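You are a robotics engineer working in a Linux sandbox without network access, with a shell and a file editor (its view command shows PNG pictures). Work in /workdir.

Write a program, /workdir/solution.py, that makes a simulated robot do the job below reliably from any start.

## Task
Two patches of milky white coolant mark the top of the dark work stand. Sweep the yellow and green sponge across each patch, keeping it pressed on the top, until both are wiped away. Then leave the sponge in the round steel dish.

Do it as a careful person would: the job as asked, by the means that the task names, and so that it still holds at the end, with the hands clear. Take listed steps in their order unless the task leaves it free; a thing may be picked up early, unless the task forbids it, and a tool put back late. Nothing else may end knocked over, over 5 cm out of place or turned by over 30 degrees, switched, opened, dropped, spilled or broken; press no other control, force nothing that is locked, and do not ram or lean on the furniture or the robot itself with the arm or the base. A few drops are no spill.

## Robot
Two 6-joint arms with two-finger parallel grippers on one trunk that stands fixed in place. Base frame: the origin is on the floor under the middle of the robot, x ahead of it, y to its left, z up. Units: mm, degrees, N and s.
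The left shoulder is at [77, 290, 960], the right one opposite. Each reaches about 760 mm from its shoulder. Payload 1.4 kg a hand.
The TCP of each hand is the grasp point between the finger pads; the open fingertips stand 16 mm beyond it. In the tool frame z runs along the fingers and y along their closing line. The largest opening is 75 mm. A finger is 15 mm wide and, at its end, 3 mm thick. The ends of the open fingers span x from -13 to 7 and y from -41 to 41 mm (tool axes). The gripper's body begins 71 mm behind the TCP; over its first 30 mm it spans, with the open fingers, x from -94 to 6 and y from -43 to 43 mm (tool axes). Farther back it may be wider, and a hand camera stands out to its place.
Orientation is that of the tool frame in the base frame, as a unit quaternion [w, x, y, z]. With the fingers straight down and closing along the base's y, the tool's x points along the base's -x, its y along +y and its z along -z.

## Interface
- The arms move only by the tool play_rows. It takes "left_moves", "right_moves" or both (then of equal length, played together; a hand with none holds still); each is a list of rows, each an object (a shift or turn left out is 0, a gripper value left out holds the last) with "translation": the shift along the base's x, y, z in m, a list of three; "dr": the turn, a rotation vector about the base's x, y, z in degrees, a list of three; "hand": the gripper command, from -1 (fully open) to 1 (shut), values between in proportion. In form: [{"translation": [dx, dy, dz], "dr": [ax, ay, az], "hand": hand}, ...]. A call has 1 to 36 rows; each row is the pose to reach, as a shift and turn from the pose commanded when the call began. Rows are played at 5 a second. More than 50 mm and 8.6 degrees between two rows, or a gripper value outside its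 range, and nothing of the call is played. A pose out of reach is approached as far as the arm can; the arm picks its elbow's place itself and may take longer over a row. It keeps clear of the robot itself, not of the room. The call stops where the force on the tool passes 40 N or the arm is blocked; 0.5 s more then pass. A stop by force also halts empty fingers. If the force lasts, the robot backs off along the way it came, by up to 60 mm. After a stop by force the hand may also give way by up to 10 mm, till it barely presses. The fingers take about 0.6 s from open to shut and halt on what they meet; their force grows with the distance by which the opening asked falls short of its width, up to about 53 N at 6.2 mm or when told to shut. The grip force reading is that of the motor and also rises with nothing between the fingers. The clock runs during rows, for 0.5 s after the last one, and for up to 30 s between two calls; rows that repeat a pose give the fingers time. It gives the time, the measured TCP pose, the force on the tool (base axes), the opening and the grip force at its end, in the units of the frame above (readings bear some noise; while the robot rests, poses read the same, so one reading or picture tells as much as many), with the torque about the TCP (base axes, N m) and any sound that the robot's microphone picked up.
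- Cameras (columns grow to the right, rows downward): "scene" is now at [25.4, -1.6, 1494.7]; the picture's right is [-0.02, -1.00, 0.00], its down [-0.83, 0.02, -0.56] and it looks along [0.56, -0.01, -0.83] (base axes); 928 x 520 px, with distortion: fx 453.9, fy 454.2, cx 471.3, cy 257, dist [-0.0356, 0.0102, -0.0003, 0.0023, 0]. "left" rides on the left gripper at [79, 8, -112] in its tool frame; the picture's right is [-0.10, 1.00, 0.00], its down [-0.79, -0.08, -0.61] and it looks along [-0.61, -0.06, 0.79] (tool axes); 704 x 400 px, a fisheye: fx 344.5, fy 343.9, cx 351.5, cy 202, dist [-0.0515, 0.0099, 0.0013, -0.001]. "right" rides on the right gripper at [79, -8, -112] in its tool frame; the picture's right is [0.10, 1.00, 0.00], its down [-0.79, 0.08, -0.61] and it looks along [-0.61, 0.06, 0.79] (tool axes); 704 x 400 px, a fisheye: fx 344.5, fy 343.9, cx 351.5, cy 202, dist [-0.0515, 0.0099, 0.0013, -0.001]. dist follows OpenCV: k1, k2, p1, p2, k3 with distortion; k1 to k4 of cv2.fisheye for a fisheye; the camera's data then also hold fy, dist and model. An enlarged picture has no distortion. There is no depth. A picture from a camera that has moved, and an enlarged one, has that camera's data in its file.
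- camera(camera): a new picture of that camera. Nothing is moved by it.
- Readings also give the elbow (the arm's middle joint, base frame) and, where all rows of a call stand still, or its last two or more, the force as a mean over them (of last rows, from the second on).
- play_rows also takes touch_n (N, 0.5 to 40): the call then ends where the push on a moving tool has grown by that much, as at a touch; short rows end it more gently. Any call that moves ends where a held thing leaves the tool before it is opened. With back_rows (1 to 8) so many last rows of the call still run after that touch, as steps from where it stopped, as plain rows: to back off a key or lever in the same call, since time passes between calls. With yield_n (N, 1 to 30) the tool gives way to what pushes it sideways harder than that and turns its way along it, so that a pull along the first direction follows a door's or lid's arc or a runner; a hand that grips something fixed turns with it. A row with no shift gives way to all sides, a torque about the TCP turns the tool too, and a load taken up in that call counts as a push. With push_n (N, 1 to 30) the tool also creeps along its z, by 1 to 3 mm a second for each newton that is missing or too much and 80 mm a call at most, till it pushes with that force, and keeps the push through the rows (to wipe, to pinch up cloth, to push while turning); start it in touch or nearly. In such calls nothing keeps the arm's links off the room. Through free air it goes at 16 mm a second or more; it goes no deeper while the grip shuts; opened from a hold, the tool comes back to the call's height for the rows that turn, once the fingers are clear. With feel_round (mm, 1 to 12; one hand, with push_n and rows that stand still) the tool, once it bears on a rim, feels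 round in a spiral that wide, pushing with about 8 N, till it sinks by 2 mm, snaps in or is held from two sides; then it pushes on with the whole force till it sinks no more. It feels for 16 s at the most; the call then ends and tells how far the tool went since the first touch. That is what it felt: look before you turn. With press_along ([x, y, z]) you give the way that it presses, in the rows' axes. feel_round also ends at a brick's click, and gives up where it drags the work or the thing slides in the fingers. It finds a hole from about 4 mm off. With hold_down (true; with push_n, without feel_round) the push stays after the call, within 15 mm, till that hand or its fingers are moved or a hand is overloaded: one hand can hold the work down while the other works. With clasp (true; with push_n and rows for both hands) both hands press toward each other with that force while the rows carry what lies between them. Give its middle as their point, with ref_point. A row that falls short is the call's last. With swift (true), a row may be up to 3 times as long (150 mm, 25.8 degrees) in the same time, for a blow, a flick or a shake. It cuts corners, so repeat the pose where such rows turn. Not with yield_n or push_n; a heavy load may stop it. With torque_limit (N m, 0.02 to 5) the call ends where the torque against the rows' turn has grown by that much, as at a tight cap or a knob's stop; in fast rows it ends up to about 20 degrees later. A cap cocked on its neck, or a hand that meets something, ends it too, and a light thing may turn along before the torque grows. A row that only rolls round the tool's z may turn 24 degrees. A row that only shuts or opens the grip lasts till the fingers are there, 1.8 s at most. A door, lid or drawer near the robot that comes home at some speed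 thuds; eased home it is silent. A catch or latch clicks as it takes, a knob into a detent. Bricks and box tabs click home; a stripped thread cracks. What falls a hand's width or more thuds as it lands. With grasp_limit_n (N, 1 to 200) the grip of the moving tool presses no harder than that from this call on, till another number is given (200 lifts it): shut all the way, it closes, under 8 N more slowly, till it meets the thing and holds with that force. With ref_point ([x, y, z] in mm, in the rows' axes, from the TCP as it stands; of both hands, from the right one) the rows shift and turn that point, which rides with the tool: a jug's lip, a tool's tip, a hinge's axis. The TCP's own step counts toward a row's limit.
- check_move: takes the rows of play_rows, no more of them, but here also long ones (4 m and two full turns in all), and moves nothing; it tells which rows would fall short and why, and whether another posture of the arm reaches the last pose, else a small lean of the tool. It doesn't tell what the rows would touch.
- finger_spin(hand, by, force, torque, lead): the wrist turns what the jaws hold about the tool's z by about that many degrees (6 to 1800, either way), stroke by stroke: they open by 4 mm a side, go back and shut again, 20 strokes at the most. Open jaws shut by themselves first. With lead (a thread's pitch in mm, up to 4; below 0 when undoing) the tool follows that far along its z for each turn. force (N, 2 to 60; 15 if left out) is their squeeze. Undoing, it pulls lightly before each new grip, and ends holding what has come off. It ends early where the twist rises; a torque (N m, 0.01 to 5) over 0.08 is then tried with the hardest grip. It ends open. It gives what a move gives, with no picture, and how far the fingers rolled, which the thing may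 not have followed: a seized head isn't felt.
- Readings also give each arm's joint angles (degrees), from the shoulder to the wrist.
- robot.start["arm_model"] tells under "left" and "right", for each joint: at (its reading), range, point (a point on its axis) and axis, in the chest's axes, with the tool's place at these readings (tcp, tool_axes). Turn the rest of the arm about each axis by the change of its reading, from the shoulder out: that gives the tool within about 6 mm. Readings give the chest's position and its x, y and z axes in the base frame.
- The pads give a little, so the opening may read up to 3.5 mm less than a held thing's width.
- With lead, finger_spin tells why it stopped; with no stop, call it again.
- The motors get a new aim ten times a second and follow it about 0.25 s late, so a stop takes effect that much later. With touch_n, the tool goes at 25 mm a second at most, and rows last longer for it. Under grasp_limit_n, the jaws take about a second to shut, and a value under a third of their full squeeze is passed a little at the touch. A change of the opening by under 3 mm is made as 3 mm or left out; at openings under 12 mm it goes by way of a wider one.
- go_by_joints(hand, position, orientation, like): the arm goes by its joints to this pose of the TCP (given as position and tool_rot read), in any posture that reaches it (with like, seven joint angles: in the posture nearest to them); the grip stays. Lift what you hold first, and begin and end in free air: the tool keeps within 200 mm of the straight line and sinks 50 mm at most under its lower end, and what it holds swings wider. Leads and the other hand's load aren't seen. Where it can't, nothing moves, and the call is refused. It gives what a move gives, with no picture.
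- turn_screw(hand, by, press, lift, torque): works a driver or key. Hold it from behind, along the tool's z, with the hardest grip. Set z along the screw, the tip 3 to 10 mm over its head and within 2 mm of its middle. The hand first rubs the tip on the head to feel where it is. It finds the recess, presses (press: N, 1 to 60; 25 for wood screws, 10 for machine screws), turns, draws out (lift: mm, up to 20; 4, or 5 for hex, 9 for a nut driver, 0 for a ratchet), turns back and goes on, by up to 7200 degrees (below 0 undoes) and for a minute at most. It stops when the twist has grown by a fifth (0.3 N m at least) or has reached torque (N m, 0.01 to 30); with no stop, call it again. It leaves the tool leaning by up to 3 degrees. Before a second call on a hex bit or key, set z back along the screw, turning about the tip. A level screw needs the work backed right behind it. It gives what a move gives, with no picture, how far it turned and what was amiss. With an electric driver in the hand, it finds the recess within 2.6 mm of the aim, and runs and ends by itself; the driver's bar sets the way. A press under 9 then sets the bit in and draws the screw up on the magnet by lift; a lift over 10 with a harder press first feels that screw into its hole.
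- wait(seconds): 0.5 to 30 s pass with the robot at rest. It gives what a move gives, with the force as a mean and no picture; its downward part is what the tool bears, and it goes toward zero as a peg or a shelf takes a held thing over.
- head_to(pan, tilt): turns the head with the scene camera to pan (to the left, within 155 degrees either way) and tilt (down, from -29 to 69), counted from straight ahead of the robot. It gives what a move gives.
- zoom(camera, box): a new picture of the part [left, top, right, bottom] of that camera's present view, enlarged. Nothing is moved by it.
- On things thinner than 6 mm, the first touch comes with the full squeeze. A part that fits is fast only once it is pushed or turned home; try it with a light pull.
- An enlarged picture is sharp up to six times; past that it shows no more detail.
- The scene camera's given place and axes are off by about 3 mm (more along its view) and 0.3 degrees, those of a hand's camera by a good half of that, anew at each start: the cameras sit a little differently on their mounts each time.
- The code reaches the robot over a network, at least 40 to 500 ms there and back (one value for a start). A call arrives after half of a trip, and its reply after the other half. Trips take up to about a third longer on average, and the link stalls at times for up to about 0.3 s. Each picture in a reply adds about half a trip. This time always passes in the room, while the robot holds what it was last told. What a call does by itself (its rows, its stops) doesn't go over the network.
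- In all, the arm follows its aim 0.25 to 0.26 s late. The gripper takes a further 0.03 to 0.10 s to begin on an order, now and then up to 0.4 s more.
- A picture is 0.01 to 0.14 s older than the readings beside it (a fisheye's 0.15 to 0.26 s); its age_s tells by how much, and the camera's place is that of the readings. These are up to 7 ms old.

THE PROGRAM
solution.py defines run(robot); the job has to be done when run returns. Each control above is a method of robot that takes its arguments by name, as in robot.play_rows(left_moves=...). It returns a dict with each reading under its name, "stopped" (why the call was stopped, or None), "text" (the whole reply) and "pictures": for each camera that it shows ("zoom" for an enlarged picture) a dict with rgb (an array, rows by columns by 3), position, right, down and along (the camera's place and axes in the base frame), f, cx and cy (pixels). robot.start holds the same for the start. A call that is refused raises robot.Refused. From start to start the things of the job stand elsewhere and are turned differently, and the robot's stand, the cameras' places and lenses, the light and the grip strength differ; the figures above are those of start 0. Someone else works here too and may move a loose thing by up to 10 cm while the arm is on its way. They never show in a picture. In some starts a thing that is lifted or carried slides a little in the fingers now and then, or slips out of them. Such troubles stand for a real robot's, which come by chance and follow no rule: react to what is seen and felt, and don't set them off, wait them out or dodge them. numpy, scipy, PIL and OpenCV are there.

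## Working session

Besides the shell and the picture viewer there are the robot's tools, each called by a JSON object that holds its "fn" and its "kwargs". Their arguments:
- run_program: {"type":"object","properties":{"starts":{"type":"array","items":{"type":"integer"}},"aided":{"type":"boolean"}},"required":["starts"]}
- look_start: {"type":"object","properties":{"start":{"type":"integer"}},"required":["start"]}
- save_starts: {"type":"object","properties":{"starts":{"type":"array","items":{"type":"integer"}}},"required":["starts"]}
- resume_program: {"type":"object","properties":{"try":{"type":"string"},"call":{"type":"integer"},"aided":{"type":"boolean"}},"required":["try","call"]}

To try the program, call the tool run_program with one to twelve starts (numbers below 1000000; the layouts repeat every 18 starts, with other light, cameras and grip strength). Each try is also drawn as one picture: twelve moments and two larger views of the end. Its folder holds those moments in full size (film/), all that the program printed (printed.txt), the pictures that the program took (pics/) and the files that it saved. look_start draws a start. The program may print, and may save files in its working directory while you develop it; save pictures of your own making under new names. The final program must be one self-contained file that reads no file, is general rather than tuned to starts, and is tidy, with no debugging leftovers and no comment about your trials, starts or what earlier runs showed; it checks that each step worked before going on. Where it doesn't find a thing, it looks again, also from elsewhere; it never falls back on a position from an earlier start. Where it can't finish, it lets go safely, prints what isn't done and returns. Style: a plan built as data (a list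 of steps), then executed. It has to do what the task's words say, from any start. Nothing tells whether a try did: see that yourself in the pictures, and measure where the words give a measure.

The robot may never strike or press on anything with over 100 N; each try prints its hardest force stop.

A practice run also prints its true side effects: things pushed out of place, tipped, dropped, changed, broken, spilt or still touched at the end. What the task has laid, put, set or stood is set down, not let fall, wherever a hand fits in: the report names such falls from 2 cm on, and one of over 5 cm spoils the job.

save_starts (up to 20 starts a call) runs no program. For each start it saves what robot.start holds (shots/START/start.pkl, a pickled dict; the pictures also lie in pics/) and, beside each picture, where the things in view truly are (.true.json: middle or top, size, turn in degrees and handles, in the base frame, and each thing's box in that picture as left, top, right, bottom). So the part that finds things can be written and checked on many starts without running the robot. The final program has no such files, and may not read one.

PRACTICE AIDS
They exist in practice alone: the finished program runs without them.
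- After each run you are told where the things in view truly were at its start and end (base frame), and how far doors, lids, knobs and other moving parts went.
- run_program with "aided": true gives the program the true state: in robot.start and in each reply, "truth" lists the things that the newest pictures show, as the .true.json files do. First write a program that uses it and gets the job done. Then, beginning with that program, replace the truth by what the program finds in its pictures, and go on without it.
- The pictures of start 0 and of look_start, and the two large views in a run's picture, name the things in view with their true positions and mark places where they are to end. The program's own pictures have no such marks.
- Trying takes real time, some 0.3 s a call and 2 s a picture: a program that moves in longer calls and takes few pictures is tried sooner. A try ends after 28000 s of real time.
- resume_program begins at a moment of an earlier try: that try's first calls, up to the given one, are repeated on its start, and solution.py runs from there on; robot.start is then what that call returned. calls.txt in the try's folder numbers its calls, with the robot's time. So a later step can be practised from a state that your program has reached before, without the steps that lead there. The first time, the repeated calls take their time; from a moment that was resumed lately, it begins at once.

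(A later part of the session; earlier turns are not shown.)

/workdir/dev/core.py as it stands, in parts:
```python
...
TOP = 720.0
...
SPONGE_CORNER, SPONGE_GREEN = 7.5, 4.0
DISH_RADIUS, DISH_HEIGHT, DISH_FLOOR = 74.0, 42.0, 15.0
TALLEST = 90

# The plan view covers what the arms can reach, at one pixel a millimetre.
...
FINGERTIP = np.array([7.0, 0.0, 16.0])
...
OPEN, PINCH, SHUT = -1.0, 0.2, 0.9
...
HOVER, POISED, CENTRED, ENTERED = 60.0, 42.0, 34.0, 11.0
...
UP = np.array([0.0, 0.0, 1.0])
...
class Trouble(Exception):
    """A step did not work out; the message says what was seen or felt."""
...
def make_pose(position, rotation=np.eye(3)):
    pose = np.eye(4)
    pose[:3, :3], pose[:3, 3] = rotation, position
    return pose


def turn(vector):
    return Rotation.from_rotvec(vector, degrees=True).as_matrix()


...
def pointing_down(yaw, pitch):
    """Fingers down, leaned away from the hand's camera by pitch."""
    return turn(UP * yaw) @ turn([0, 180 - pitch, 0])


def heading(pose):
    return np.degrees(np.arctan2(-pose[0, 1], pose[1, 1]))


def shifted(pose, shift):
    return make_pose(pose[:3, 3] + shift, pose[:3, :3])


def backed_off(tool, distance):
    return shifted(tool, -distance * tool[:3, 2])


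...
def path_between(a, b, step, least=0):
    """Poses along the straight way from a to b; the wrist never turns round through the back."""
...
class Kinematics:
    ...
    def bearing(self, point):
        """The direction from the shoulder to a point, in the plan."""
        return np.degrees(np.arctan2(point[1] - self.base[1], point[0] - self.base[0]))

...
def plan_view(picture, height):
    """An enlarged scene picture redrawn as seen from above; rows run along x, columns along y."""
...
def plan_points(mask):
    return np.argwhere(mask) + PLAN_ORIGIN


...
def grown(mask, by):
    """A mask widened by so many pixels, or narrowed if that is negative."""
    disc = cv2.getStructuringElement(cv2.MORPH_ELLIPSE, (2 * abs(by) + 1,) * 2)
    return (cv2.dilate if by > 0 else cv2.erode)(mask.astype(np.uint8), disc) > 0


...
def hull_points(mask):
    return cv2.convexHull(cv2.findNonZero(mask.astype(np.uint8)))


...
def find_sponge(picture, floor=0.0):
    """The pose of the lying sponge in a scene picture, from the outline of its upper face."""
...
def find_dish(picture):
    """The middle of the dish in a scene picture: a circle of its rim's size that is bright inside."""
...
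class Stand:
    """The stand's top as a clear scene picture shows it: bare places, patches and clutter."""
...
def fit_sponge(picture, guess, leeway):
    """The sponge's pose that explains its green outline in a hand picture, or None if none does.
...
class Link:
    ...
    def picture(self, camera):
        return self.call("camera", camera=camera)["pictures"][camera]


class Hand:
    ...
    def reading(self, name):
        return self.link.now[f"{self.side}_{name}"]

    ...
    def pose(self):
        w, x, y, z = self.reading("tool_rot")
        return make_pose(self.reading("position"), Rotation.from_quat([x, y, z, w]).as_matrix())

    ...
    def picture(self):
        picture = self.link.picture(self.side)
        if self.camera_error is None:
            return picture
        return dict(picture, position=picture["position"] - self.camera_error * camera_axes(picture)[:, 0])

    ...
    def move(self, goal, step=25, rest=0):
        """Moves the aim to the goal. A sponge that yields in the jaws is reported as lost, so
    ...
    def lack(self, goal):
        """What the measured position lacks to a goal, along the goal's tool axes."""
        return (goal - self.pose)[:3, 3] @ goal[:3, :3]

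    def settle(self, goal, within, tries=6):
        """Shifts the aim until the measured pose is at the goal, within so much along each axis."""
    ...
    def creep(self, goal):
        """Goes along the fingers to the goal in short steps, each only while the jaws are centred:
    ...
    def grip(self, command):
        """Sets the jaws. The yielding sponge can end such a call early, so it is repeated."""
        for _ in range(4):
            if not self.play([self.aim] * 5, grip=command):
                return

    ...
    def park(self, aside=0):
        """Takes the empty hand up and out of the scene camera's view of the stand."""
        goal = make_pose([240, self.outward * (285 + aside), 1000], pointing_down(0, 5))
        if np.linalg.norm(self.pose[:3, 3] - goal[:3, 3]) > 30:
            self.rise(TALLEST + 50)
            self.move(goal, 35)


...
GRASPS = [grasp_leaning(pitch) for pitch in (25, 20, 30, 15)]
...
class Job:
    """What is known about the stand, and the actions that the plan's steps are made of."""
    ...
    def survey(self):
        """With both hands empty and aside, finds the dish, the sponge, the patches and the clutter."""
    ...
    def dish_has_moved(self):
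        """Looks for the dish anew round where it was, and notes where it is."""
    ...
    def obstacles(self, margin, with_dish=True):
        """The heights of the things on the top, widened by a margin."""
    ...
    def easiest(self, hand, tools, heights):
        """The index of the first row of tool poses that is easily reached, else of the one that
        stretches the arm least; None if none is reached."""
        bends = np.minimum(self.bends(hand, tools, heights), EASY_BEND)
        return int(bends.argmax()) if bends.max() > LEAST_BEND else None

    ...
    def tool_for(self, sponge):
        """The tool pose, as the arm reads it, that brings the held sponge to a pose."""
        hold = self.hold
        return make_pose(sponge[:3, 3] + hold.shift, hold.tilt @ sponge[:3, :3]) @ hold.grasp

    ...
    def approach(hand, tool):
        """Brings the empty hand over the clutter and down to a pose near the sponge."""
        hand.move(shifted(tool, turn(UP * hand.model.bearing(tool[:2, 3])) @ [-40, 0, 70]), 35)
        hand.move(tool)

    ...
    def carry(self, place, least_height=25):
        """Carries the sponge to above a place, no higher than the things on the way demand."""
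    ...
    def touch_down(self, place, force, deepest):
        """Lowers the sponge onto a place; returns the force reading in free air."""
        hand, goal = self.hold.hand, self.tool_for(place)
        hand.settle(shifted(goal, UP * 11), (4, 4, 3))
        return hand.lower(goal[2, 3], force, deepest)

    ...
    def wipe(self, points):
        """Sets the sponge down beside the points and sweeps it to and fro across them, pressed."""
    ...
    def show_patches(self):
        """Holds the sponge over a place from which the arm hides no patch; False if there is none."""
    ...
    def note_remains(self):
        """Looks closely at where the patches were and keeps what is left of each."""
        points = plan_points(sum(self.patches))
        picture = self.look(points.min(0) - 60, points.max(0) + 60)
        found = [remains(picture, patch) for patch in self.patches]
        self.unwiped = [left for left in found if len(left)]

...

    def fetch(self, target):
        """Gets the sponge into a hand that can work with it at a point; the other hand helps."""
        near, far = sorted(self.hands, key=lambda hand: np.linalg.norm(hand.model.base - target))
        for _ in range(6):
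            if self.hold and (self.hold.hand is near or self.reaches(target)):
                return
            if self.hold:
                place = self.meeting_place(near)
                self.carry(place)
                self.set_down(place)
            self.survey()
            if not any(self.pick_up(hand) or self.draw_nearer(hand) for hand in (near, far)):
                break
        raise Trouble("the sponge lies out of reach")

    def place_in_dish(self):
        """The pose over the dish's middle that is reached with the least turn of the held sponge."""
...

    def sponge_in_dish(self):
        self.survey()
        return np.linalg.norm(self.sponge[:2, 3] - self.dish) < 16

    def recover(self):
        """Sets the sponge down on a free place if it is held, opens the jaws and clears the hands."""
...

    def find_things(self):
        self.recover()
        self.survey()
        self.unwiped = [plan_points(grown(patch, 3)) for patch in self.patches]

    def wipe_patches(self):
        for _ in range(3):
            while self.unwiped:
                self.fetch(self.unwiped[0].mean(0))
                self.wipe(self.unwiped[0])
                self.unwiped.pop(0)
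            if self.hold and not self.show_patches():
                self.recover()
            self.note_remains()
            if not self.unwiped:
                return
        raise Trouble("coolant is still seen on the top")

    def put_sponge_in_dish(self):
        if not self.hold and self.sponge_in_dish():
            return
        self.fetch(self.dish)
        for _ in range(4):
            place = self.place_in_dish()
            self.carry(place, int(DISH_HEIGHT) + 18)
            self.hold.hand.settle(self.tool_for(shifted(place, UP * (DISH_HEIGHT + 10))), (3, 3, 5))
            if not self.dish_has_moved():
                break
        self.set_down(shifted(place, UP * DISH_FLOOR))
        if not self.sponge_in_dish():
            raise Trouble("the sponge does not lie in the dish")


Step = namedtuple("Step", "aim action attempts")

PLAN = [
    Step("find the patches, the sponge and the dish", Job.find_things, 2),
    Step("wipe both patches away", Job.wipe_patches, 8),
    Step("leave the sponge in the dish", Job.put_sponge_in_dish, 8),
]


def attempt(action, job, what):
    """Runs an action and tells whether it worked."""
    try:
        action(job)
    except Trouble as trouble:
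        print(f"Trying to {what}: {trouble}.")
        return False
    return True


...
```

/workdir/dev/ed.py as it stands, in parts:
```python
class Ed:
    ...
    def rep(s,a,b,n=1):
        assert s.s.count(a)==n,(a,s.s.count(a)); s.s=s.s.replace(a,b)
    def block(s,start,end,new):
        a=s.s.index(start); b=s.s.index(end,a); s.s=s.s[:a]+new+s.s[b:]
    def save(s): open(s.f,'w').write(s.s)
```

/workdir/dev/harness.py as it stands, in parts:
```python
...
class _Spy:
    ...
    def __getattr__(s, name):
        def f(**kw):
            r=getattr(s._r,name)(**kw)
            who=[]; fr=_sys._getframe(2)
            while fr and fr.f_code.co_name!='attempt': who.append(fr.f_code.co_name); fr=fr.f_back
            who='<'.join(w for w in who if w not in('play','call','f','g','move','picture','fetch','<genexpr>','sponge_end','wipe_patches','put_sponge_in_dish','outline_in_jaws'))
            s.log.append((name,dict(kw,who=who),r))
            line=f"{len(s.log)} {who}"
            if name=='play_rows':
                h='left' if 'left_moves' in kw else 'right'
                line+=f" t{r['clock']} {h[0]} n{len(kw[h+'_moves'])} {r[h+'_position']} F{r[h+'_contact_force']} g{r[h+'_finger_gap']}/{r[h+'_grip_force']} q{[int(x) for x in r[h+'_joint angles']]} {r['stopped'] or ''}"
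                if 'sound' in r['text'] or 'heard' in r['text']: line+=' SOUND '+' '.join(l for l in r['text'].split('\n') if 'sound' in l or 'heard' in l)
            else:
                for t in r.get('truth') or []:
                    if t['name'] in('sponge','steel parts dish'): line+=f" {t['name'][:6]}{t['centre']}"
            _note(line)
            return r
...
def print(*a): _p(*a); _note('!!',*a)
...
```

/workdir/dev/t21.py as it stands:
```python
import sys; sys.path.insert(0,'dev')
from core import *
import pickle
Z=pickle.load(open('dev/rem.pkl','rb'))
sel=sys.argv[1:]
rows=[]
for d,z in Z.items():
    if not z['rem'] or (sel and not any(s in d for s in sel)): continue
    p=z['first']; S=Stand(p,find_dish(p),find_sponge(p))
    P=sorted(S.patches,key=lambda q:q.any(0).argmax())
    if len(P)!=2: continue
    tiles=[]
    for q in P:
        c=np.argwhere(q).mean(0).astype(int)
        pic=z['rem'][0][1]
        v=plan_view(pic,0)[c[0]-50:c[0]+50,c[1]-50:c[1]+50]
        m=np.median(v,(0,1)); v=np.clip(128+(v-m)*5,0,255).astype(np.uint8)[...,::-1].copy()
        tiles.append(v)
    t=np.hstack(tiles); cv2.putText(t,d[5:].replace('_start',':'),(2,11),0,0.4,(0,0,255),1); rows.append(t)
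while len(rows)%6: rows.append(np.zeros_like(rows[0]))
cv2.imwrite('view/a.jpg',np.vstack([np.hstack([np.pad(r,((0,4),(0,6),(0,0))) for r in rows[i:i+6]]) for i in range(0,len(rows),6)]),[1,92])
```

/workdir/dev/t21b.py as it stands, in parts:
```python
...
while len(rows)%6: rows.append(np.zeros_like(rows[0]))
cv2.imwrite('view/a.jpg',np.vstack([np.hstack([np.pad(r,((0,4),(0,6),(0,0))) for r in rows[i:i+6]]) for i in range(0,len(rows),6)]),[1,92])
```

{"fn": "run_program", "kwargs": {"starts": [40], "aided": true}}

```text
start 40: the program ran to its end; ended at 357 s after 221 calls; force stops 0; side effects: crew sponge is still touched; picture: runs/020_start40/film.png
truly, at the start (base frame, mm): sponge middle [618.0, -48.0, 736.0]; steel parts dish middle [438.0, 152.0, 741.0], turned -10.0 degrees; stepped steel shaft middle [650.0, -228.0, 762.0], turned 120.0 degrees; cast angle bracket middle [669.0, 151.0, 742.0], turned -69.0 degrees; cast angle bracket middle [671.0, 51.0, 742.0], turned -108.0 degrees; hex key middle [715.0, -140.0, 722.0], turned -80.0 degrees; dark work stand middle [575.0, 0.0, 360.0], turned -90.0 degrees; turned pulley middle [755.0, 110.0, 733.0], turned 0.0 degrees; stepped steel shaft middle [765.0, -225.0, 762.0], turned -90.0 degrees; round aluminium billet middle [760.0, 200.0, 740.0], turned 30.0 degrees; round aluminium billet middle [755.0, 20.0, 740.0], turned -30.0 degrees; stepped steel shaft middle [765.0, -60.0, 762.0], turned -60.0 degrees
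truly, at the end (base frame, mm): sponge middle [534.0, -35.0, 769.0]; steel parts dish middle [438.0, 152.0, 741.0], turned -10.0 degrees; cast angle bracket middle [671.0, 51.0, 742.0], turned -108.0 degrees; dark work stand middle [575.0, 0.0, 360.0], turned -90.0 degrees; hex key middle [715.0, -140.0, 722.0], turned -80.0 degrees; stepped steel shaft middle [650.0, -228.0, 762.0], turned 120.0 degrees; round aluminium billet middle [755.0, 20.0, 740.0], turned -30.0 degrees; stepped steel shaft middle [765.0, -60.0, 762.0], turned -60.0 degrees; cast angle bracket middle [669.0, 151.0, 742.0], turned -69.0 degrees; turned pulley middle [755.0, 110.0, 733.0], turned 0.0 degrees; stepped steel shaft middle [765.0, -225.0, 762.0], turned -90.0 degrees; round aluminium billet middle [760.0, 200.0, 740.0], turned 30.0 degrees; low pedestal fan rotor middle [236.0, 621.0, 900.0], turned to 0.0 degrees (shut 0.0, open 360.0)
truly, parts that move: low pedestal fan rotor turns from 0 (shut) to 360 (open) degrees: 0 at the start, 0 to 0 on the way, 0 at the end
Done: both patches are wiped away and the sponge lies in the dish.
```

```bash
cd /workdir && cat > dev/t24.py <<'EOF'
import sys; sys.path.insert(0,'dev')
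from core import *
import pickle
log=pickle.load(open(f'runs/{sys.argv[1]}/log.pkl','rb'))
z=[];t=0
for l in log:
    t=l[2].get('clock',t)
    if l[0]=='zoom': z.append((t,l[1]['who'],l[2]['pictures']['zoom']))
p=z[0][2]; S=Stand(p,find_dish(p),find_sponge(p)); P=sorted(S.patches,key=lambda q:q.any(0).argmax())
sh=[x for x in z if 'shot' in x[1]]
rows=[]
for k,q in enumerate(P):
    c=np.argwhere(q).mean(0).astype(int); 
    for g in (1,5):
      tiles=[]
      for t,_,pic in sh[5*k:5*k+5]+[sh[-1]]:
        v=plan_view(pic,0)[c[0]-50:c[0]+50,c[1]-50:c[1]+50]
        m=np.median(v,(0,1)); v=np.clip(128+(v-m)*g,0,255).astype(np.uint8)[...,::-1].copy()
        v=cv2.resize(v,None,fx=2,fy=2,interpolation=cv2.INTER_CUBIC); cv2.putText(v,f'p{k} t{t} x{g}',(2,11),0,0.4,(0,0,255),1)
        tiles.append(v)
      rows.append(np.hstack(tiles))
cv2.imwrite('view/a.jpg',np.vstack(rows),[1,92])
EOF
python3 dev/t24.py 020_start40
```

```text
(no output)
```

View /workdir/view/a.jpg

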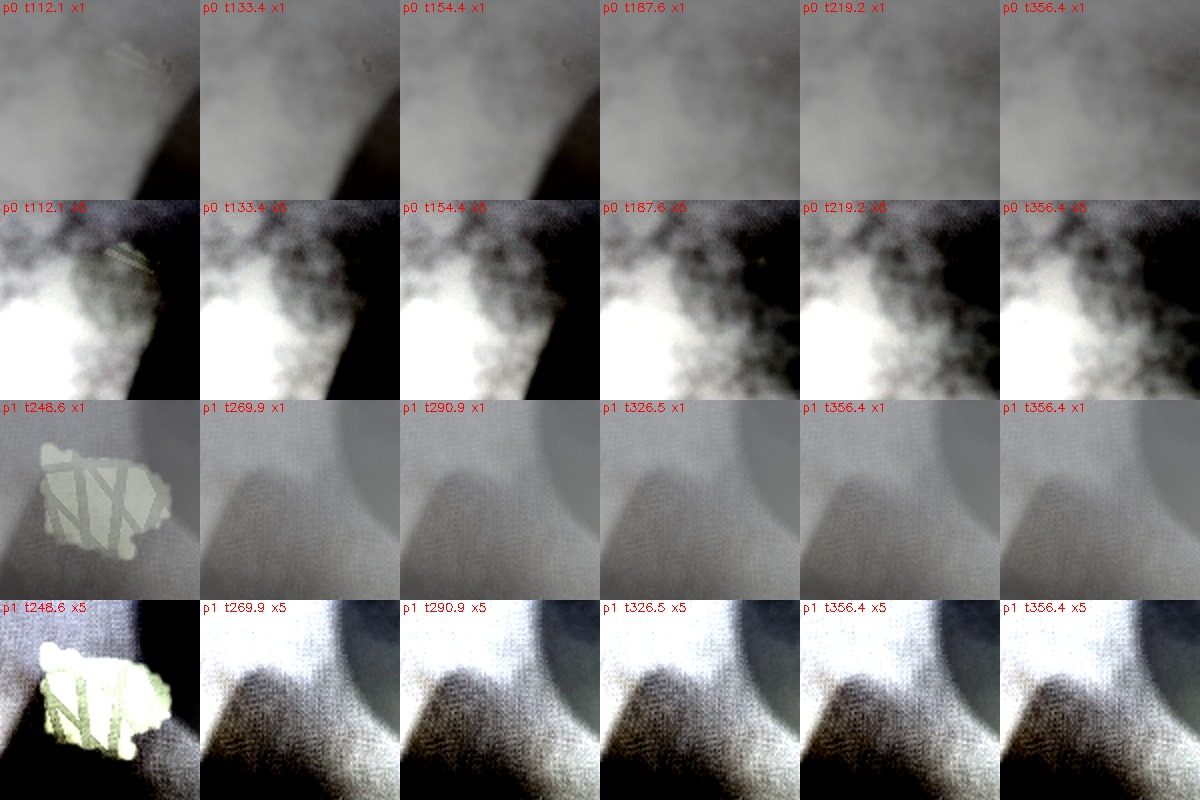

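```bash
cd /workdir && sed -e "s/m=np.median(v,(0,1)); v=np.clip(128+(v-m)\*5/m=cv2.GaussianBlur(v,(0,0),5); v=np.clip(128+(cv2.GaussianBlur(v,(0,0),0.8)-m)*8/" dev/t21.py > dev/t21c.py && python3 dev/t21c.py
```

```text
(no output)
```

View /workdir/view/a.jpg

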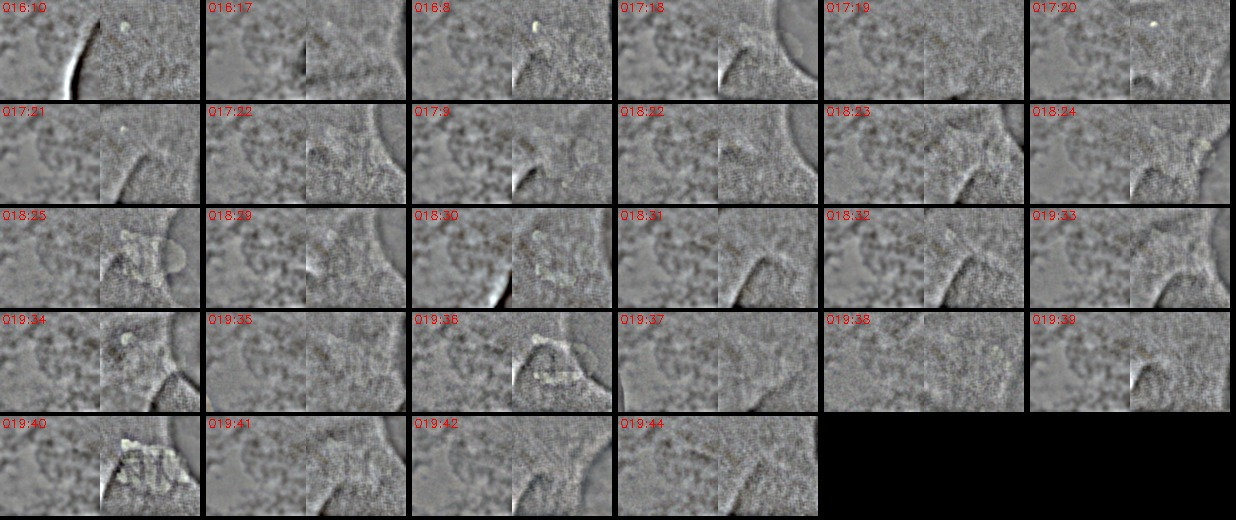

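```bash
cd /workdir && cat > dev/t25.py <<'EOF'
# releases: tool & sponge motion at each set_down
import sys,pickle,glob,numpy as np
from scipy.spatial.transform import Rotation as Ro
def sp(r):
    for t in r.get('truth') or []:
        if t['name']=='sponge': return np.array(t['centre']),np.array(t['corners'])
    return None,None
def yaw(c):
    e=[c[1]-c[0],c[2]-c[1]]; e=max(e,key=np.linalg.norm); return (np.degrees(np.arctan2(e[1],e[0]))+90)%180-90
for d in sorted(sum([glob.glob('runs/'+a) for a in sys.argv[1:]],[])):
    log=pickle.load(open(d+'/log.pkl','rb')); aim={}; hist=[]
    for i,(name,k,r) in enumerate(log):
        if name!='play_rows': continue
        h='left' if 'left_moves' in k else 'right'; p=np.array(r[h+'_position'])
        aim[h]=p.copy() if (r['stopped'] or h not in aim) else aim[h]+1000*np.array(k[h+'_moves'][-1]['translation'])
        w,x,y,z=r[h+'_tool_rot']; R=Ro.from_quat([x,y,z,w]).as_matrix()
        hist.append((i+1,k['who'],h,p,R,aim[h].copy(),sp(r),r[h+'_joint angles'][3]))
    for j,x in enumerate(hist):
        if x[1].startswith('grip<set_down') and not hist[j+1][1].startswith('grip'):
            a=next(y for y in hist[j::-1] if not y[1].startswith('grip')); b=x; c=hist[j+1]; R=a[4]
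            if a[6][0] is None or b[6][0] is None or c[6][0] is None: print(d[5:],x[0],'no truth'); continue
            f=lambda v:str(np.round(v).astype(int).tolist()).replace(' ','')
            lat=lambda v:round(float(v@R[:,1]),1)
            print(d[5:],x[0],x[2][0],'dish' if a[6][0][2]>744 else 'top ',f'elb{a[7]:.0f} lag',f(a[5]-a[3]),'| open: tool',f(b[3]-a[3]),'sp',f(b[6][0]-a[6][0]),'off',lat(b[6][0]-b[3]),'| back: toollat',lat(c[3]-b[3]),'sp',f(c[6][0]-b[6][0]),'dyaw',round((yaw(c[6][1])-yaw(b[6][1])+90)%180-90))
EOF
python3 dev/t25.py '018_*' '019_*'
```

```text
018_start22 120 r top  elb80 lag [0,1,-13] | open: tool [0,-1,1] sp [0,0,-2] off -2.2 | back: toollat -2.1 sp [0,0,0] dyaw 0
018_start22 167 l dish elb115 lag [-2,2,-9] | open: tool [0,0,1] sp [0,0,-2] off 0.2 | back: toollat -1.7 sp [0,0,0] dyaw 0
018_start23 107 r dish elb70 lag [-1,-1,-14] | open: tool [-1,-2,-10] sp [1,1,-1] off -5.2 | back: toollat 1.6 sp [-3,-2,0] dyaw -4
018_start24 122 r top  elb100 lag [-3,-1,-4] | open: tool [0,0,-1] sp [-1,0,-3] off -3.7 | back: toollat -1.7 sp [-1,0,0] dyaw 1
018_start24 169 l dish elb127 lag [-4,2,-8] | open: tool [0,0,0] sp [1,0,-2] off 0.7 | back: toollat 0.8 sp [0,0,0] dyaw 0
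018_start25 124 r top  elb89 lag [-3,-1,-5] | open: tool [0,0,-1] sp [0,0,-4] off -0.6 | back: toollat -1.0 sp [0,0,0] dyaw 0
018_start25 174 l dish elb123 lag [-4,2,-7] | open: tool [0,-1,0] sp [0,0,-2] off 1.6 | back: toollat 0.9 sp [0,0,0] dyaw 0
018_start29 118 r top  elb83 lag [-1,-1,-10] | open: tool [-1,-1,-6] sp [1,1,-2] off -5.8 | back: toollat -4.7 sp [-2,-1,0] dyaw 3
018_start29 176 l dish elb102 lag [-3,2,-10] | open: tool [-2,0,-6] sp [-1,0,-2] off 7.5 | back: toollat 0.4 sp [0,0,0] dyaw 0
018_start30 131 r top  elb80 lag [-1,0,-9] | open: tool [1,1,-3] sp [0,0,-3] off -6.9 | back: toollat -0.8 sp [0,0,0] dyaw 0
018_start30 178 l dish elb108 lag [-2,1,-8] | open: tool [0,0,-2] sp [-2,0,-3] off -6.2 | back: toollat 2.3 sp [0,0,0] dyaw 0
018_start31 128 r top  elb88 lag [-1,-1,-11] | open: tool [0,0,2] sp [0,0,-1] off -3.2 | back: toollat -1.6 sp [-2,-1,0] dyaw 2
018_start31 179 l dish elb109 lag [-2,1,-10] | open: tool [-2,1,-6] sp [0,0,-1] off 0.7 | back: toollat 1.5 sp [0,0,0] dyaw -1
018_start32 125 r top  elb89 lag [-3,-1,-8] | open: tool [-2,-1,-4] sp [-1,0,-2] off 0.1 | back: toollat 2.1 sp [0,0,0] dyaw 0
018_start32 174 l dish elb133 lag [-3,1,-5] | open: tool [-3,1,-4] sp [-2,0,-2] off 1.1 | back: toollat 1.4 sp [0,0,0] dyaw 0
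019_start33 109 r top  elb100 lag [-3,-2,-8] | open: tool [-1,-2,-3] sp [0,-1,-2] off 0.2 | back: toollat -5.3 sp [-1,0,0] dyaw 0
019_start33 157 l dish elb135 lag [-3,1,-6] | open: tool [-2,0,-3] sp [-1,0,-2] off 3.0 | back: toollat -0.5 sp [0,0,0] dyaw 0
019_start34 111 r dish elb63 lag [-1,-4,-9] | open: tool [0,0,-4] sp [1,-1,-2] off 4.4 | back: toollat 0.7 sp [-2,-1,0] dyaw -4
019_start35 108 r dish elb77 lag [-5,-4,-17] | open: tool [1,0,2] sp [1,0,-1] off -8.5 | back: toollat 4.6 sp [-2,-17,20] dyaw -6
019_start36 132 r top  elb82 lag [-1,-3,-10] | open: tool [0,0,2] sp [0,0,-1] off -5.4 | back: toollat -5.9 sp [-2,-1,0] dyaw 1
019_start36 177 l dish elb109 lag [-3,1,-9] | open: tool [-1,1,-2] sp [0,0,-2] off -3.5 | back: toollat 1.0 sp [0,0,0] dyaw 0
019_start37 108 r top  elb90 lag [-2,-9,0] | open: tool [0,0,-2] sp [-1,0,-3] off 1.9 | back: toollat 1.1 sp [0,0,0] dyaw 0
019_start37 154 l dish elb110 lag [-5,1,-8] | open: tool [0,0,-3] sp [-1,0,-2] off 0.0 | back: toollat 0.8 sp [0,0,0] dyaw 0
019_start38 113 r top  elb103 lag [-8,6,-9] | open: tool [0,0,-4] sp [0,0,-1] off -7.4 | back: toollat -4.9 sp [-2,-1,0] dyaw 3
019_start38 159 l dish elb118 lag [0,0,-10] | open: tool [-2,0,-5] sp [0,0,-2] off -2.3 | back: toollat 0.8 sp [0,0,0] dyaw 0
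019_start39 121 r top  elb96 lag [-3,-3,-10] | open: tool [-1,-1,-4] sp [-1,0,-2] off -1.5 | back: toollat -1.9 sp [-2,-2,0] dyaw 3
019_start39 170 l dish elb113 lag [-4,1,-11] | open: tool [0,0,1] sp [0,0,-2] off 1.5 | back: toollat 2.0 sp [0,0,0] dyaw 0
019_start40 159 r top  elb78 lag [-4,-1,-8] | open: tool [0,-1,-3] sp [-1,-1,-3] off -2.7 | back: toollat -4.6 sp [0,-1,0] dyaw 1
019_start40 213 l dish elb115 lag [-4,0,-8] | open: tool [0,0,1] sp [0,-1,-2] off 1.1 | back: toollat -1.5 sp [0,0,0] dyaw 0
019_start41 110 r dish elb70 lag [-2,-3,-15] | open: tool [0,0,2] sp [1,0,-1] off -2.9 | back: toollat 1.7 sp [-2,-1,0] dyaw -3
019_start42 125 r top  elb100 lag [-2,-2,-7] | open: tool [-1,0,-4] sp [0,-1,-3] off -4.9 | back: toollat -2.4 sp [0,0,0] dyaw 0
019_start42 172 l dish elb125 lag [-3,1,-6] | open: tool [-2,0,-3] sp [0,0,-2] off -0.3 | back: toollat -0.7 sp [0,0,0] dyaw 0
019_start44 135 r top  elb87 lag [-1,-1,-7] | open: tool [0,0,-3] sp [1,2,-3] off -2.2 | back: toollat -1.3 sp [-37,14,45] dyaw -14
```

```bash
cd /workdir && cat > dev/t26.py <<'EOF'
import sys,pickle,numpy as np
from scipy.spatial.transform import Rotation as Ro
d,a,b=sys.argv[1],int(sys.argv[2]),int(sys.argv[3])
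log=pickle.load(open(f'runs/{d}/log.pkl','rb'))
for i in range(a-1,b):
    name,k,r=log[i]
    if name!='play_rows': print(i+1,name,k['who'][:30]); continue
    h='left' if 'left_moves' in k else 'right'; p=np.array(r[h+'_position']); w,x,y,z=r[h+'_tool_rot']; R=Ro.from_quat([x,y,z,w]).as_matrix()
    s=[t for t in r.get('truth') or [] if t['name']=='sponge']
    f=lambda v:str(np.round(v).astype(int).tolist()).replace(' ','')
    print(i+1,k['who'][:22],f(p),'yaw',round(np.degrees(np.arctan2(-R[0,1],R[1,1]))),'g',r[h+'_finger_gap'],'F',f(r[h+'_contact_force']),*( (f(s[0]['centre']),'in tool',f((np.array(s[0]['corners'])-p)@R)) if s else ()), (r['stopped'] or '')[:30])
EOF
python3 dev/t26.py 019_start44 130 139; python3 dev/t26.py 019_start35 103 112; python3 dev/t26.py 019_start42 122 127
```

```text
130 lower<touch_down<set_d [420,11,762] yaw -15 g 30.7 F [1,2,0] [417,8,744] in tool [[-22,26,42],[51,31,7],[45,-31,-17],[-17,-39,40]] 
131 lower<touch_down<set_d [420,12,762] yaw -15 g 30.7 F [-2,-2,1] [417,9,744] in tool [[-23,26,41],[51,31,7],[45,-31,-18],[-18,-38,41]] 
132 lower<touch_down<set_d [421,12,760] yaw -15 g 30.7 F [-2,0,1] [418,9,743] in tool [[-23,27,41],[51,32,7],[45,-30,-17],[-17,-38,40]] 
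133 lower<touch_down<set_d [421,12,757] yaw -15 g 30.7 F [-1,0,2] [418,10,740] in tool [[-23,26,41],[51,31,7],[45,-31,-17],[-18,-39,40]] 
134 lower<touch_down<set_d [421,13,756] yaw -15 g 30.7 F [-1,-1,3] [418,10,739] in tool [[-23,25,41],[51,30,6],[44,-32,-18],[-19,-39,39]] 
135 grip<set_down [421,13,753] yaw -15 g 74.9 F [-2,-3,1] [419,12,736] in tool [[-26,24,48],[47,30,-5],[56,-30,4],[-23,-36,45]] 
136 set_down [387,19,810] yaw -14 g 74.9 F [3,4,-1] [382,26,781] in tool [[-23,21,56],[48,49,8],[61,-12,-9],[-10,-40,39]] 
137 rise<park<survey [386,17,852] yaw -14 g 74.9 F [-1,-2,-2] [383,21,824] in tool [[-24,25,56],[49,45,8],[56,-18,-9],[-18,-38,38]] 
138 park<survey [240,-286,998] yaw 0 g 74.9 F [1,1,-2] [220,-298,752] in tool [[-15,5,247],[72,27,222],[91,-26,240],[4,-49,266]] 
139 zoom look<survey
103 lower<touch_down<set_d [366,130,772] yaw 70 g 29.2 F [0,0,2] [372,120,753] in tool [[-15,-41,41],[-15,24,40],[57,23,6],[57,-42,4]] 
104 lower<touch_down<set_d [367,131,770] yaw 70 g 29.2 F [-1,-2,3] [372,121,753] in tool [[-16,-40,39],[-15,23,39],[57,24,5],[56,-41,4]] 
105 lower<touch_down<set_d [367,131,769] yaw 70 g 29.2 F [0,-1,3] [373,121,752] in tool [[-16,-40,39],[-15,24,39],[57,24,3],[56,-41,2]] 
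106 lower<touch_down<set_d [367,132,768] yaw 70 g 29.2 F [-1,-2,4] [373,121,752] in tool [[-16,-41,39],[-16,23,38],[57,24,2],[57,-41,2]] 
107 lower<touch_down<set_d [367,132,767] yaw 70 g 29.3 F [0,-1,5] [373,122,751] in tool [[-17,-40,39],[-16,23,38],[57,23,2],[56,-41,1]] 
108 grip<set_down [368,132,769] yaw 70 g 74.9 F [1,1,1] [374,122,750] in tool [[-24,-38,34],[-17,22,45],[62,22,3],[61,-39,4]] 
109 set_down [350,97,810] yaw 70 g 74.9 F [5,8,-2] [372,105,770] in tool [[-32,-56,62],[-38,10,67],[41,20,25],[47,-46,21]] 
110 rise<park<survey<spong [348,95,848] yaw 70 g 74.9 F [-1,0,-4] [380,106,762] in tool [[-9,-68,111],[-27,-6,111],[44,17,63],[63,-46,62]] 
111 park<survey<sponge_in_ [241,-286,996] yaw 0 g 74.9 F [0,2,-2] [380,106,762] in tool [[-171,412,256],[-120,448,244],[-70,376,228],[-122,338,239]] 
112 zoom look<survey<sponge_in_dish
122 lower<touch_down<set_d [392,-22,757] yaw -15 g 29.1 F [0,-1,2] [395,-26,740] in tool [[-29,29,44],[47,28,10],[44,-38,9],[-30,-36,42]] 
123 lower<touch_down<set_d [392,-21,755] yaw -15 g 29.1 F [0,0,2] [395,-26,739] in tool [[-28,29,44],[46,27,10],[44,-38,8],[-30,-36,43]] 
124 lower<touch_down<set_d [392,-21,754] yaw -15 g 29.1 F [0,0,4] [395,-26,739] in tool [[-28,28,44],[46,27,10],[44,-38,8],[-31,-36,42]] 
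125 grip<set_down [391,-21,750] yaw -15 g 74.9 F [0,0,3] [395,-27,736] in tool [[-33,25,47],[48,24,8],[47,-36,7],[-40,-34,33]] 
126 set_down [358,-16,809] yaw -15 g 74.9 F [5,4,-2] [395,-27,736] in tool [[-39,29,113],[42,28,75],[42,-32,75],[-45,-31,100]] 
127 rise<park<survey [357,-19,852] yaw -15 g 74.9 F [-1,-1,-3] [395,-27,736] in tool [[-23,33,152],[59,33,114],[59,-27,115],[-28,-27,139]] 
```

```bash
cd /workdir && cp dev/core.py dev/core_v3.py && cat dev/ed.py && grep -h "grip<draw_nearer" runs/019_*/trace.txt | grep -o "g[0-9.]*/[0-9.]*" | sort | uniq -c | sort -k2 | head -12 && cat > /tmp/e1.py <<'EOF'
import sys; sys.path.insert(0,'dev')
from ed import Ed
e=Ed()
# patch score
e.rep('''if scores[k] > 0.95]''','''if scores[k] > 1.7]''')
e.rep('''        """A patch is pale, creamier than the top and flat: bare top lies all round it."""''',
'''        """A patch is pale, has few inlets and is flat: bare top lies all round it."""''')
e.rep('''        inside, around = view[region].mean(0), view[bare].mean(0)
        if inside.mean() < np.median(view[ring & bare]) + 20:
            return 0
        blueness = inside[2] / inside[1] / (around[2] / around[1])
        return (ring & bare).sum() / ring.sum() + 10 * (0.985 - blueness)
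''','''        if view[region].mean() < np.median(view[ring & bare]) + 20:
            return 0
        solidity = region.sum() / cv2.contourArea(hull_points(region))
        return (ring & bare).sum() / ring.sum() + min(solidity, 0.85)
''')
# creep along any axes
e.rep('''    def creep(self, goal):
        """Goes along the fingers to the goal in short steps, each only while the jaws are centred:
        over a longer way the joints' friction would lead them astray."""
        for _ in range(40):
            ahead, across, deeper = self.lack(goal)
            if deeper < 1.5:
                return
            step = [0.6 * ahead * (abs(ahead) > 4), 0.7 * across, deeper * (abs(across) < 1.5)]
            self.move(shifted(self.aim, goal[:3, :3] @ np.clip(step, -4, 4)), rest=1)
        raise Trouble(f"the {self.side} hand does not get down to the sponge")
''','''    def creep(self, goal, axes):
        """Goes along the third axis to the goal in short steps, each only while the jaws are
        centred on the second: over a longer way the joints' friction would lead them astray."""
        for _ in range(40):
            ahead, across, onward = (goal - self.pose)[:3, 3] @ axes
            if onward < 1.5:
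                return
            step = [0.6 * ahead * (abs(ahead) > 4), 0.7 * across, onward * (abs(across) < 1.5)]
            self.move(shifted(self.aim, axes @ np.clip(step, -4, 4)), rest=1)
        raise Trouble(f"the {self.side} hand does not get past the sponge's sides")
''')
e.rep('''            hand.creep(backed_off(sponge @ grasp, distance))
''','''            goal = backed_off(sponge @ grasp, distance)
            hand.creep(goal, goal[:3, :3])
''')
e.rep('''    def set_down(self, place):
        """Sets the sponge on a place, opens the jaws and draws the fingers back along themselves."""
        self.touch_down(place, force=2.0, deepest=4)
        hand, self.hold = self.hold.hand, None
        hand.grip(OPEN)
        hand.move(backed_off(hand.aim, HOVER + 15), 12)
''','''    @staticmethod
    def let_go(hand, grasp):
        """Opens the jaws and raises them straight off the sponge, centred so as not to rub it.
        A pinch then tells if it clings between them; if so, it is put back and freed anew."""
        for _ in range(4):
            hand.grip(OPEN)
            low = hand.pose
            axes = turn(UP * heading(low))
            sponge = fit_sponge(hand.picture(), low @ np.linalg.inv(grasp), 20)
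            if sponge is not None:
                low = shifted(low, axes[:, 1] * np.clip((sponge - low)[:3, 3] @ axes[:, 1], -7, 7))
            hand.creep(shifted(low, UP * 27), axes)
            hand.move(shifted(hand.aim, UP * 20), 10)
            hand.grip(PINCH)
            if not hand.squeezing:
                hand.grip(OPEN)
                return
            hand.settle(low, (4, 4, 3))
        raise Trouble("the sponge clings between the open jaws")

    def set_down(self, place):
        self.touch_down(place, force=2.0, deepest=4)
        hold, self.hold = self.hold, None
        self.let_go(hold.hand, hold.grasp)
''')
e.rep('''            if hand.reading("finger_gap") < 70:
                hand.grip(OPEN)
            if hand.pose[2, 3] < TOP + 60:
                hand.move(backed_off(hand.pose, HOVER), 12)
            hand.park()
''','''            if hand.pose[2, 3] < TOP + 55:
                self.let_go(hand, GRASPS[0])
            elif hand.reading("finger_gap") < 70:
                hand.grip(OPEN)
            hand.park()
''')
e.save()
EOF
python3 /tmp/e1.py && grep -n "unwiped" dev/core.py
```

```text
class Ed:
    def __init__(s,f='dev/core.py'): s.f=f; s.s=open(f).read()
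    def rep(s,a,b,n=1):
        assert s.s.count(a)==n,(a,s.s.count(a)); s.s=s.s.replace(a,b)
    def block(s,start,end,new):
        a=s.s.index(start); b=s.s.index(end,a); s.s=s.s[:a]+new+s.s[b:]
    def save(s): open(s.f,'w').write(s.s)
      1 g29.8/0.1
      3 g30.4/0.1
      1 g30.7/0.2
      4 g74.9/0.0
      1 g75.0/0.0
603:        self.unwiped = []
725:        for points in self.unwiped:
983:        self.unwiped = [left for left in found if len(left)]
1045:        self.unwiped = [plan_points(grown(patch, 3)) for patch in self.patches]
1049:            while self.unwiped:
1050:                self.fetch(self.unwiped[0].mean(0))
1051:                self.wipe(self.unwiped[0])
1052:                self.unwiped.pop(0)
1056:            if not self.unwiped:
```

```bash
cd /workdir && cat > /tmp/e2.py <<'EOF'
import sys; sys.path.insert(0,'dev')
from ed import Ed
e=Ed()
e.rep('''        self.unwiped = []

''','''        self.unwiped = {}

''')
e.rep('for points in self.unwiped:','for points in self.unwiped.values():')
e.rep('self.unwiped = [left for left in found if len(left)]','self.unwiped = {number: left for number, left in enumerate(found) if len(left)}')
e.rep('''    def sponge_in_dish(self):
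        self.survey()
        return np.linalg.norm(self.sponge[:2, 3] - self.dish) < 16

''','''    def off_dish(self):
        """How far from the dish's middle a new survey finds the sponge."""
        self.survey()
        return np.linalg.norm(self.sponge[:2, 3] - self.dish)

    def push_into_dish(self):
        """With the fingertips just over the rim, pushes in a sponge that has caught on it."""
        outward = self.sponge[:2, 3] - self.dish
        outward /= np.linalg.norm(outward)
        tips = np.c_[[self.sponge[:2, 3] + 72 * outward, self.dish + 48 * outward],
                     [TOP + DISH_HEIGHT + 12] * 2]
        for hand in self.nearest_first(self.dish):
            leans = [pointing_down(hand.model.bearing(self.dish), pitch) for pitch in (10, 25, 40)]
            tools = [[make_pose(tip - lean @ FINGERTIP, lean) for tip in tips] for lean in leans]
            best = self.easiest(hand, tools, self.obstacles(10))
            if best is not None:
                first, last = tools[best]
                self.approach(hand, shifted(first, UP * 35))
                hand.grip(SHUT)
                for tool in [first] + path_between(first, last, 20):
                    hand.settle(tool, (4, 4, 4))
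                hand.move(shifted(hand.aim, np.r_[15 * outward, 45]), 10)
                hand.grip(OPEN)
                return
        raise Trouble("the sponge lies on the dish's rim, out of reach")

''')
e.rep('''    def fetch(self, target):
''','''    def nearest_first(self, target):
        return sorted(self.hands, key=lambda hand: np.linalg.norm(hand.model.base - target))

    def fetch(self, target):
''')
e.rep('''        near, far = sorted(self.hands, key=lambda hand: np.linalg.norm(hand.model.base - target))
''','''        near, far = self.nearest_first(target)
''')
e.block('''    def find_things(self):''','''def attempt(action''','''    def find_things(self):
        self.survey()
        self.unwiped = {number: plan_points(grown(patch, 3))
                        for number, patch in enumerate(self.patches)}

    def wipe_patch(self, number):
        self.fetch(self.unwiped[number].mean(0))
        self.wipe(self.unwiped[number])
        del self.unwiped[number]

    def wipe_remains(self):
        for _ in range(3):
            for number in list(self.unwiped):
                self.wipe_patch(number)
            if not (self.hold and self.show_patches()):
                self.recover()
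            self.note_remains()
            if not self.unwiped:
                return
        raise Trouble("coolant is still seen on the top")

    def put_sponge_in_dish(self):
        if self.hold or self.off_dish() > DISH_RADIUS:
            self.fetch(self.dish)
            self.lower_into_dish()
        if WELL_INSIDE < self.off_dish() < DISH_RADIUS:
            self.push_into_dish()
            self.survey()
        if np.linalg.norm(self.sponge[:2, 3] - self.dish) > WELL_INSIDE:
            raise Trouble("the sponge does not lie in the dish")


Step = namedtuple("Step", "aim action arguments attempts")

PLAN = [
    Step("find the patches, the sponge and the dish", Job.find_things, (), 2),
    Step("wipe the right patch", Job.wipe_patch, (0,), 8),
    Step("wipe the left patch", Job.wipe_patch, (1,), 8),
    Step("make sure that no coolant is left", Job.wipe_remains, (), 4),
    Step("leave the sponge in the dish", Job.put_sponge_in_dish, (), 8),
]
RECOVERY = Step("let go and clear the hands", Job.recover, (), 3)


''')
e.rep('''    def off_dish(self):''','''    def lower_into_dish(self):
        """Brings the held sponge over the dish, following it if it is moved, and sets it down."""
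        for _ in range(4):
            place = self.place_in_dish()
            self.carry(place, int(DISH_HEIGHT) + 18)
            self.hold.hand.settle(self.tool_for(shifted(place, UP * (DISH_HEIGHT + 10))), (3, 3, 5))
            if not self.dish_has_moved():
                return self.set_down(shifted(place, UP * DISH_FLOOR))
        raise Trouble("the dish does not stay in its place")

    def off_dish(self):''')
e.rep('''DISH_RADIUS, DISH_HEIGHT, DISH_FLOOR = 74.0, 42.0, 15.0
''','''DISH_RADIUS, DISH_HEIGHT, DISH_FLOOR = 74.0, 42.0, 15.0
WELL_INSIDE = 16.0
''')
i=e.s.index('def attempt(action')
e.s=e.s[:i]+'''def attempt(job, step):
    """Runs a step's action once and tells whether it worked."""
    try:
        step.action(job, *step.arguments)
    except Trouble as trouble:
        print(f"Trying to {step.aim}: {trouble}.")
        return False
    return True


def carry_out(job, step):
    """Tries a step until it works, with the hands cleared after each failure; False if it never does."""
    for _ in range(step.attempts):
        if attempt(job, step):
            return True
        if step is not RECOVERY:
            carry_out(job, RECOVERY)
    return False


def run(robot):
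    job = Job(robot)
    for index, step in enumerate(PLAN):
        if not carry_out(job, step):
            print("Not done: " + "; ".join(left.aim for left in PLAN[index:]) + ".")
            return
    print("Done: both patches are wiped away and the sponge lies in the dish.")
'''
e.save()
EOF
python3 /tmp/e2.py && sed -i "s/'wipe_patches','put_sponge_in_dish'/'wipe_patch','wipe_remains','put_sponge_in_dish'/" dev/harness.py && python3 -c "
import sys; sys.path.insert(0,'dev')
from core import *
import pickle
Z=pickle.load(open('dev/zooms.pkl','rb')); bad=0
for d,p in Z.items():
    S=Stand(p,find_dish(p),find_sponge(p)); c=plan_points(S.inset>0).mean(0)
    ok=len(S.patches)==2 and all(min(np.linalg.norm(plan_points(q).mean(0)-c-o) for o in((-123,-8),(-92,-159)))<30 for q in S.patches)
    if not ok: print('bad',d)
print(len(Z))
" && cat dev/core.py dev/harness.py > solution.py
```

```text
36
```

{"fn": "run_program", "kwargs": {"starts": [35,43,44], "aided": true}}

```text
start 35: the program ran to its end; ended at 192 s after 129 calls; force stops 0; side effects: none; picture: runs/021_start35/film.png
truly, at the start (base frame, mm): sponge middle [472.0, -42.0, 736.0]; steel parts dish middle [368.0, 124.0, 741.0], turned 173.0 degrees; stepped steel shaft middle [550.0, -278.0, 762.0], turned 120.0 degrees; cast angle bracket middle [569.0, 101.0, 742.0], turned -69.0 degrees; cast angle bracket middle [571.0, 1.0, 742.0], turned -108.0 degrees; hex key middle [615.0, -190.0, 722.0], turned -80.0 degrees; round aluminium billet middle [660.0, 150.0, 740.0], turned 30.0 degrees; turned pulley middle [655.0, 60.0, 733.0], turned 0.0 degrees; stepped steel shaft middle [665.0, -275.0, 762.0], turned -90.0 degrees; round aluminium billet middle [655.0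, -30.0, 740.0], turned -30.0 degrees; stepped steel shaft middle [665.0, -110.0, 762.0], turned -60.0 degrees; dark work stand middle [475.0, -50.0, 360.0], turned -90.0 degrees
truly, at the end (base frame, mm): sponge middle [372.0, 121.0, 750.0]; steel parts dish middle [368.0, 124.0, 741.0], turned 173.0 degrees; low pedestal fan rotor middle [136.0, 571.0, 900.0], turned to 0.0 degrees (shut 0.0, open 360.0); stepped steel shaft middle [550.0, -278.0, 762.0], turned 120.0 degrees
truly, parts that move: low pedestal fan rotor turns from 0 (shut) to 360 (open) degrees: 0 at the start, 0 to 0 on the way, 0 at the end
Done: both patches are wiped away and the sponge lies in the dish.

start 43: the program ran to its end; ended at 344 s after 247 calls; force stops 0; side effects: none; picture: runs/021_start43/film.png
truly, at the start (base frame, mm): sponge middle [558.0, -28.0, 736.0]; steel parts dish middle [426.0, 194.0, 741.0], turned 176.0 degrees; stepped steel shaft middle [600.0, -178.0, 762.0], turned 120.0 degrees; hex key middle [665.0, -90.0, 722.0], turned -80.0 degrees; cast angle bracket middle [621.0, 101.0, 742.0], turned -108.0 degrees; cast angle bracket middle [619.0, 201.0, 742.0], turned -69.0 degrees; stepped steel shaft middle [715.0, -175.0, 762.0], turned -90.0 degrees; dark work stand middle [525.0, 50.0, 360.0], turned -90.0 degrees; stepped steel shaft middle [715.0, -10.0, 762.0], turned -60.0 degrees
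truly, at the end (base frame, mm): sponge middle [431.0, 189.0, 750.0]; steel parts dish middle [426.0, 194.0, 741.0], turned 176.0 degrees; low pedestal fan rotor middle [186.0, 671.0, 900.0], turned to 0.0 degrees (shut 0.0, open 360.0); stepped steel shaft middle [600.0, -178.0, 762.0], turned 120.0 degrees
truly, parts that move: low pedestal fan rotor turns from 0 (shut) to 360 (open) degrees: 0 at the start, 0 to 0 on the way, 0 at the end
Done: both patches are wiped away and the sponge lies in the dish.

start 44: the program ran to its end; ended at 283 s after 209 calls; force stops 0; side effects: none; picture: runs/021_start44/film.png
truly, at the start (base frame, mm): sponge middle [512.0, 11.0, 736.0]; steel parts dish middle [400.0, 232.0, 741.0], turned 38.0 degrees; cast angle bracket middle [619.0, 201.0, 742.0], turned -69.0 degrees; cast angle bracket middle [621.0, 101.0, 742.0], turned -108.0 degrees; dark work stand middle [525.0, 50.0, 360.0], turned -90.0 degrees; round aluminium billet middle [710.0, 250.0, 740.0], turned 30.0 degrees; turned pulley middle [705.0, 160.0, 733.0], turned 0.0 degrees; round aluminium billet middle [705.0, 70.0, 740.0], turned -30.0 degrees; stepped steel shaft middle [600.0, -178.0, 762.0], turned 120.0 degrees
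truly, at the end (base frame, mm): sponge middle [401.0, 229.0, 750.0]; steel parts dish middle [400.0, 232.0, 741.0], turned 38.0 degrees; low pedestal fan rotor middle [186.0, 671.0, 900.0], turned to 0.0 degrees (shut 0.0, open 360.0); stepped steel shaft middle [600.0, -178.0, 762.0], turned 120.0 degrees
truly, parts that move: low pedestal fan rotor turns from 0 (shut) to 360 (open) degrees: 0 at the start, 0 to 0 on the way, 0 at the end
Done: both patches are wiped away and the sponge lies in the dish.
```

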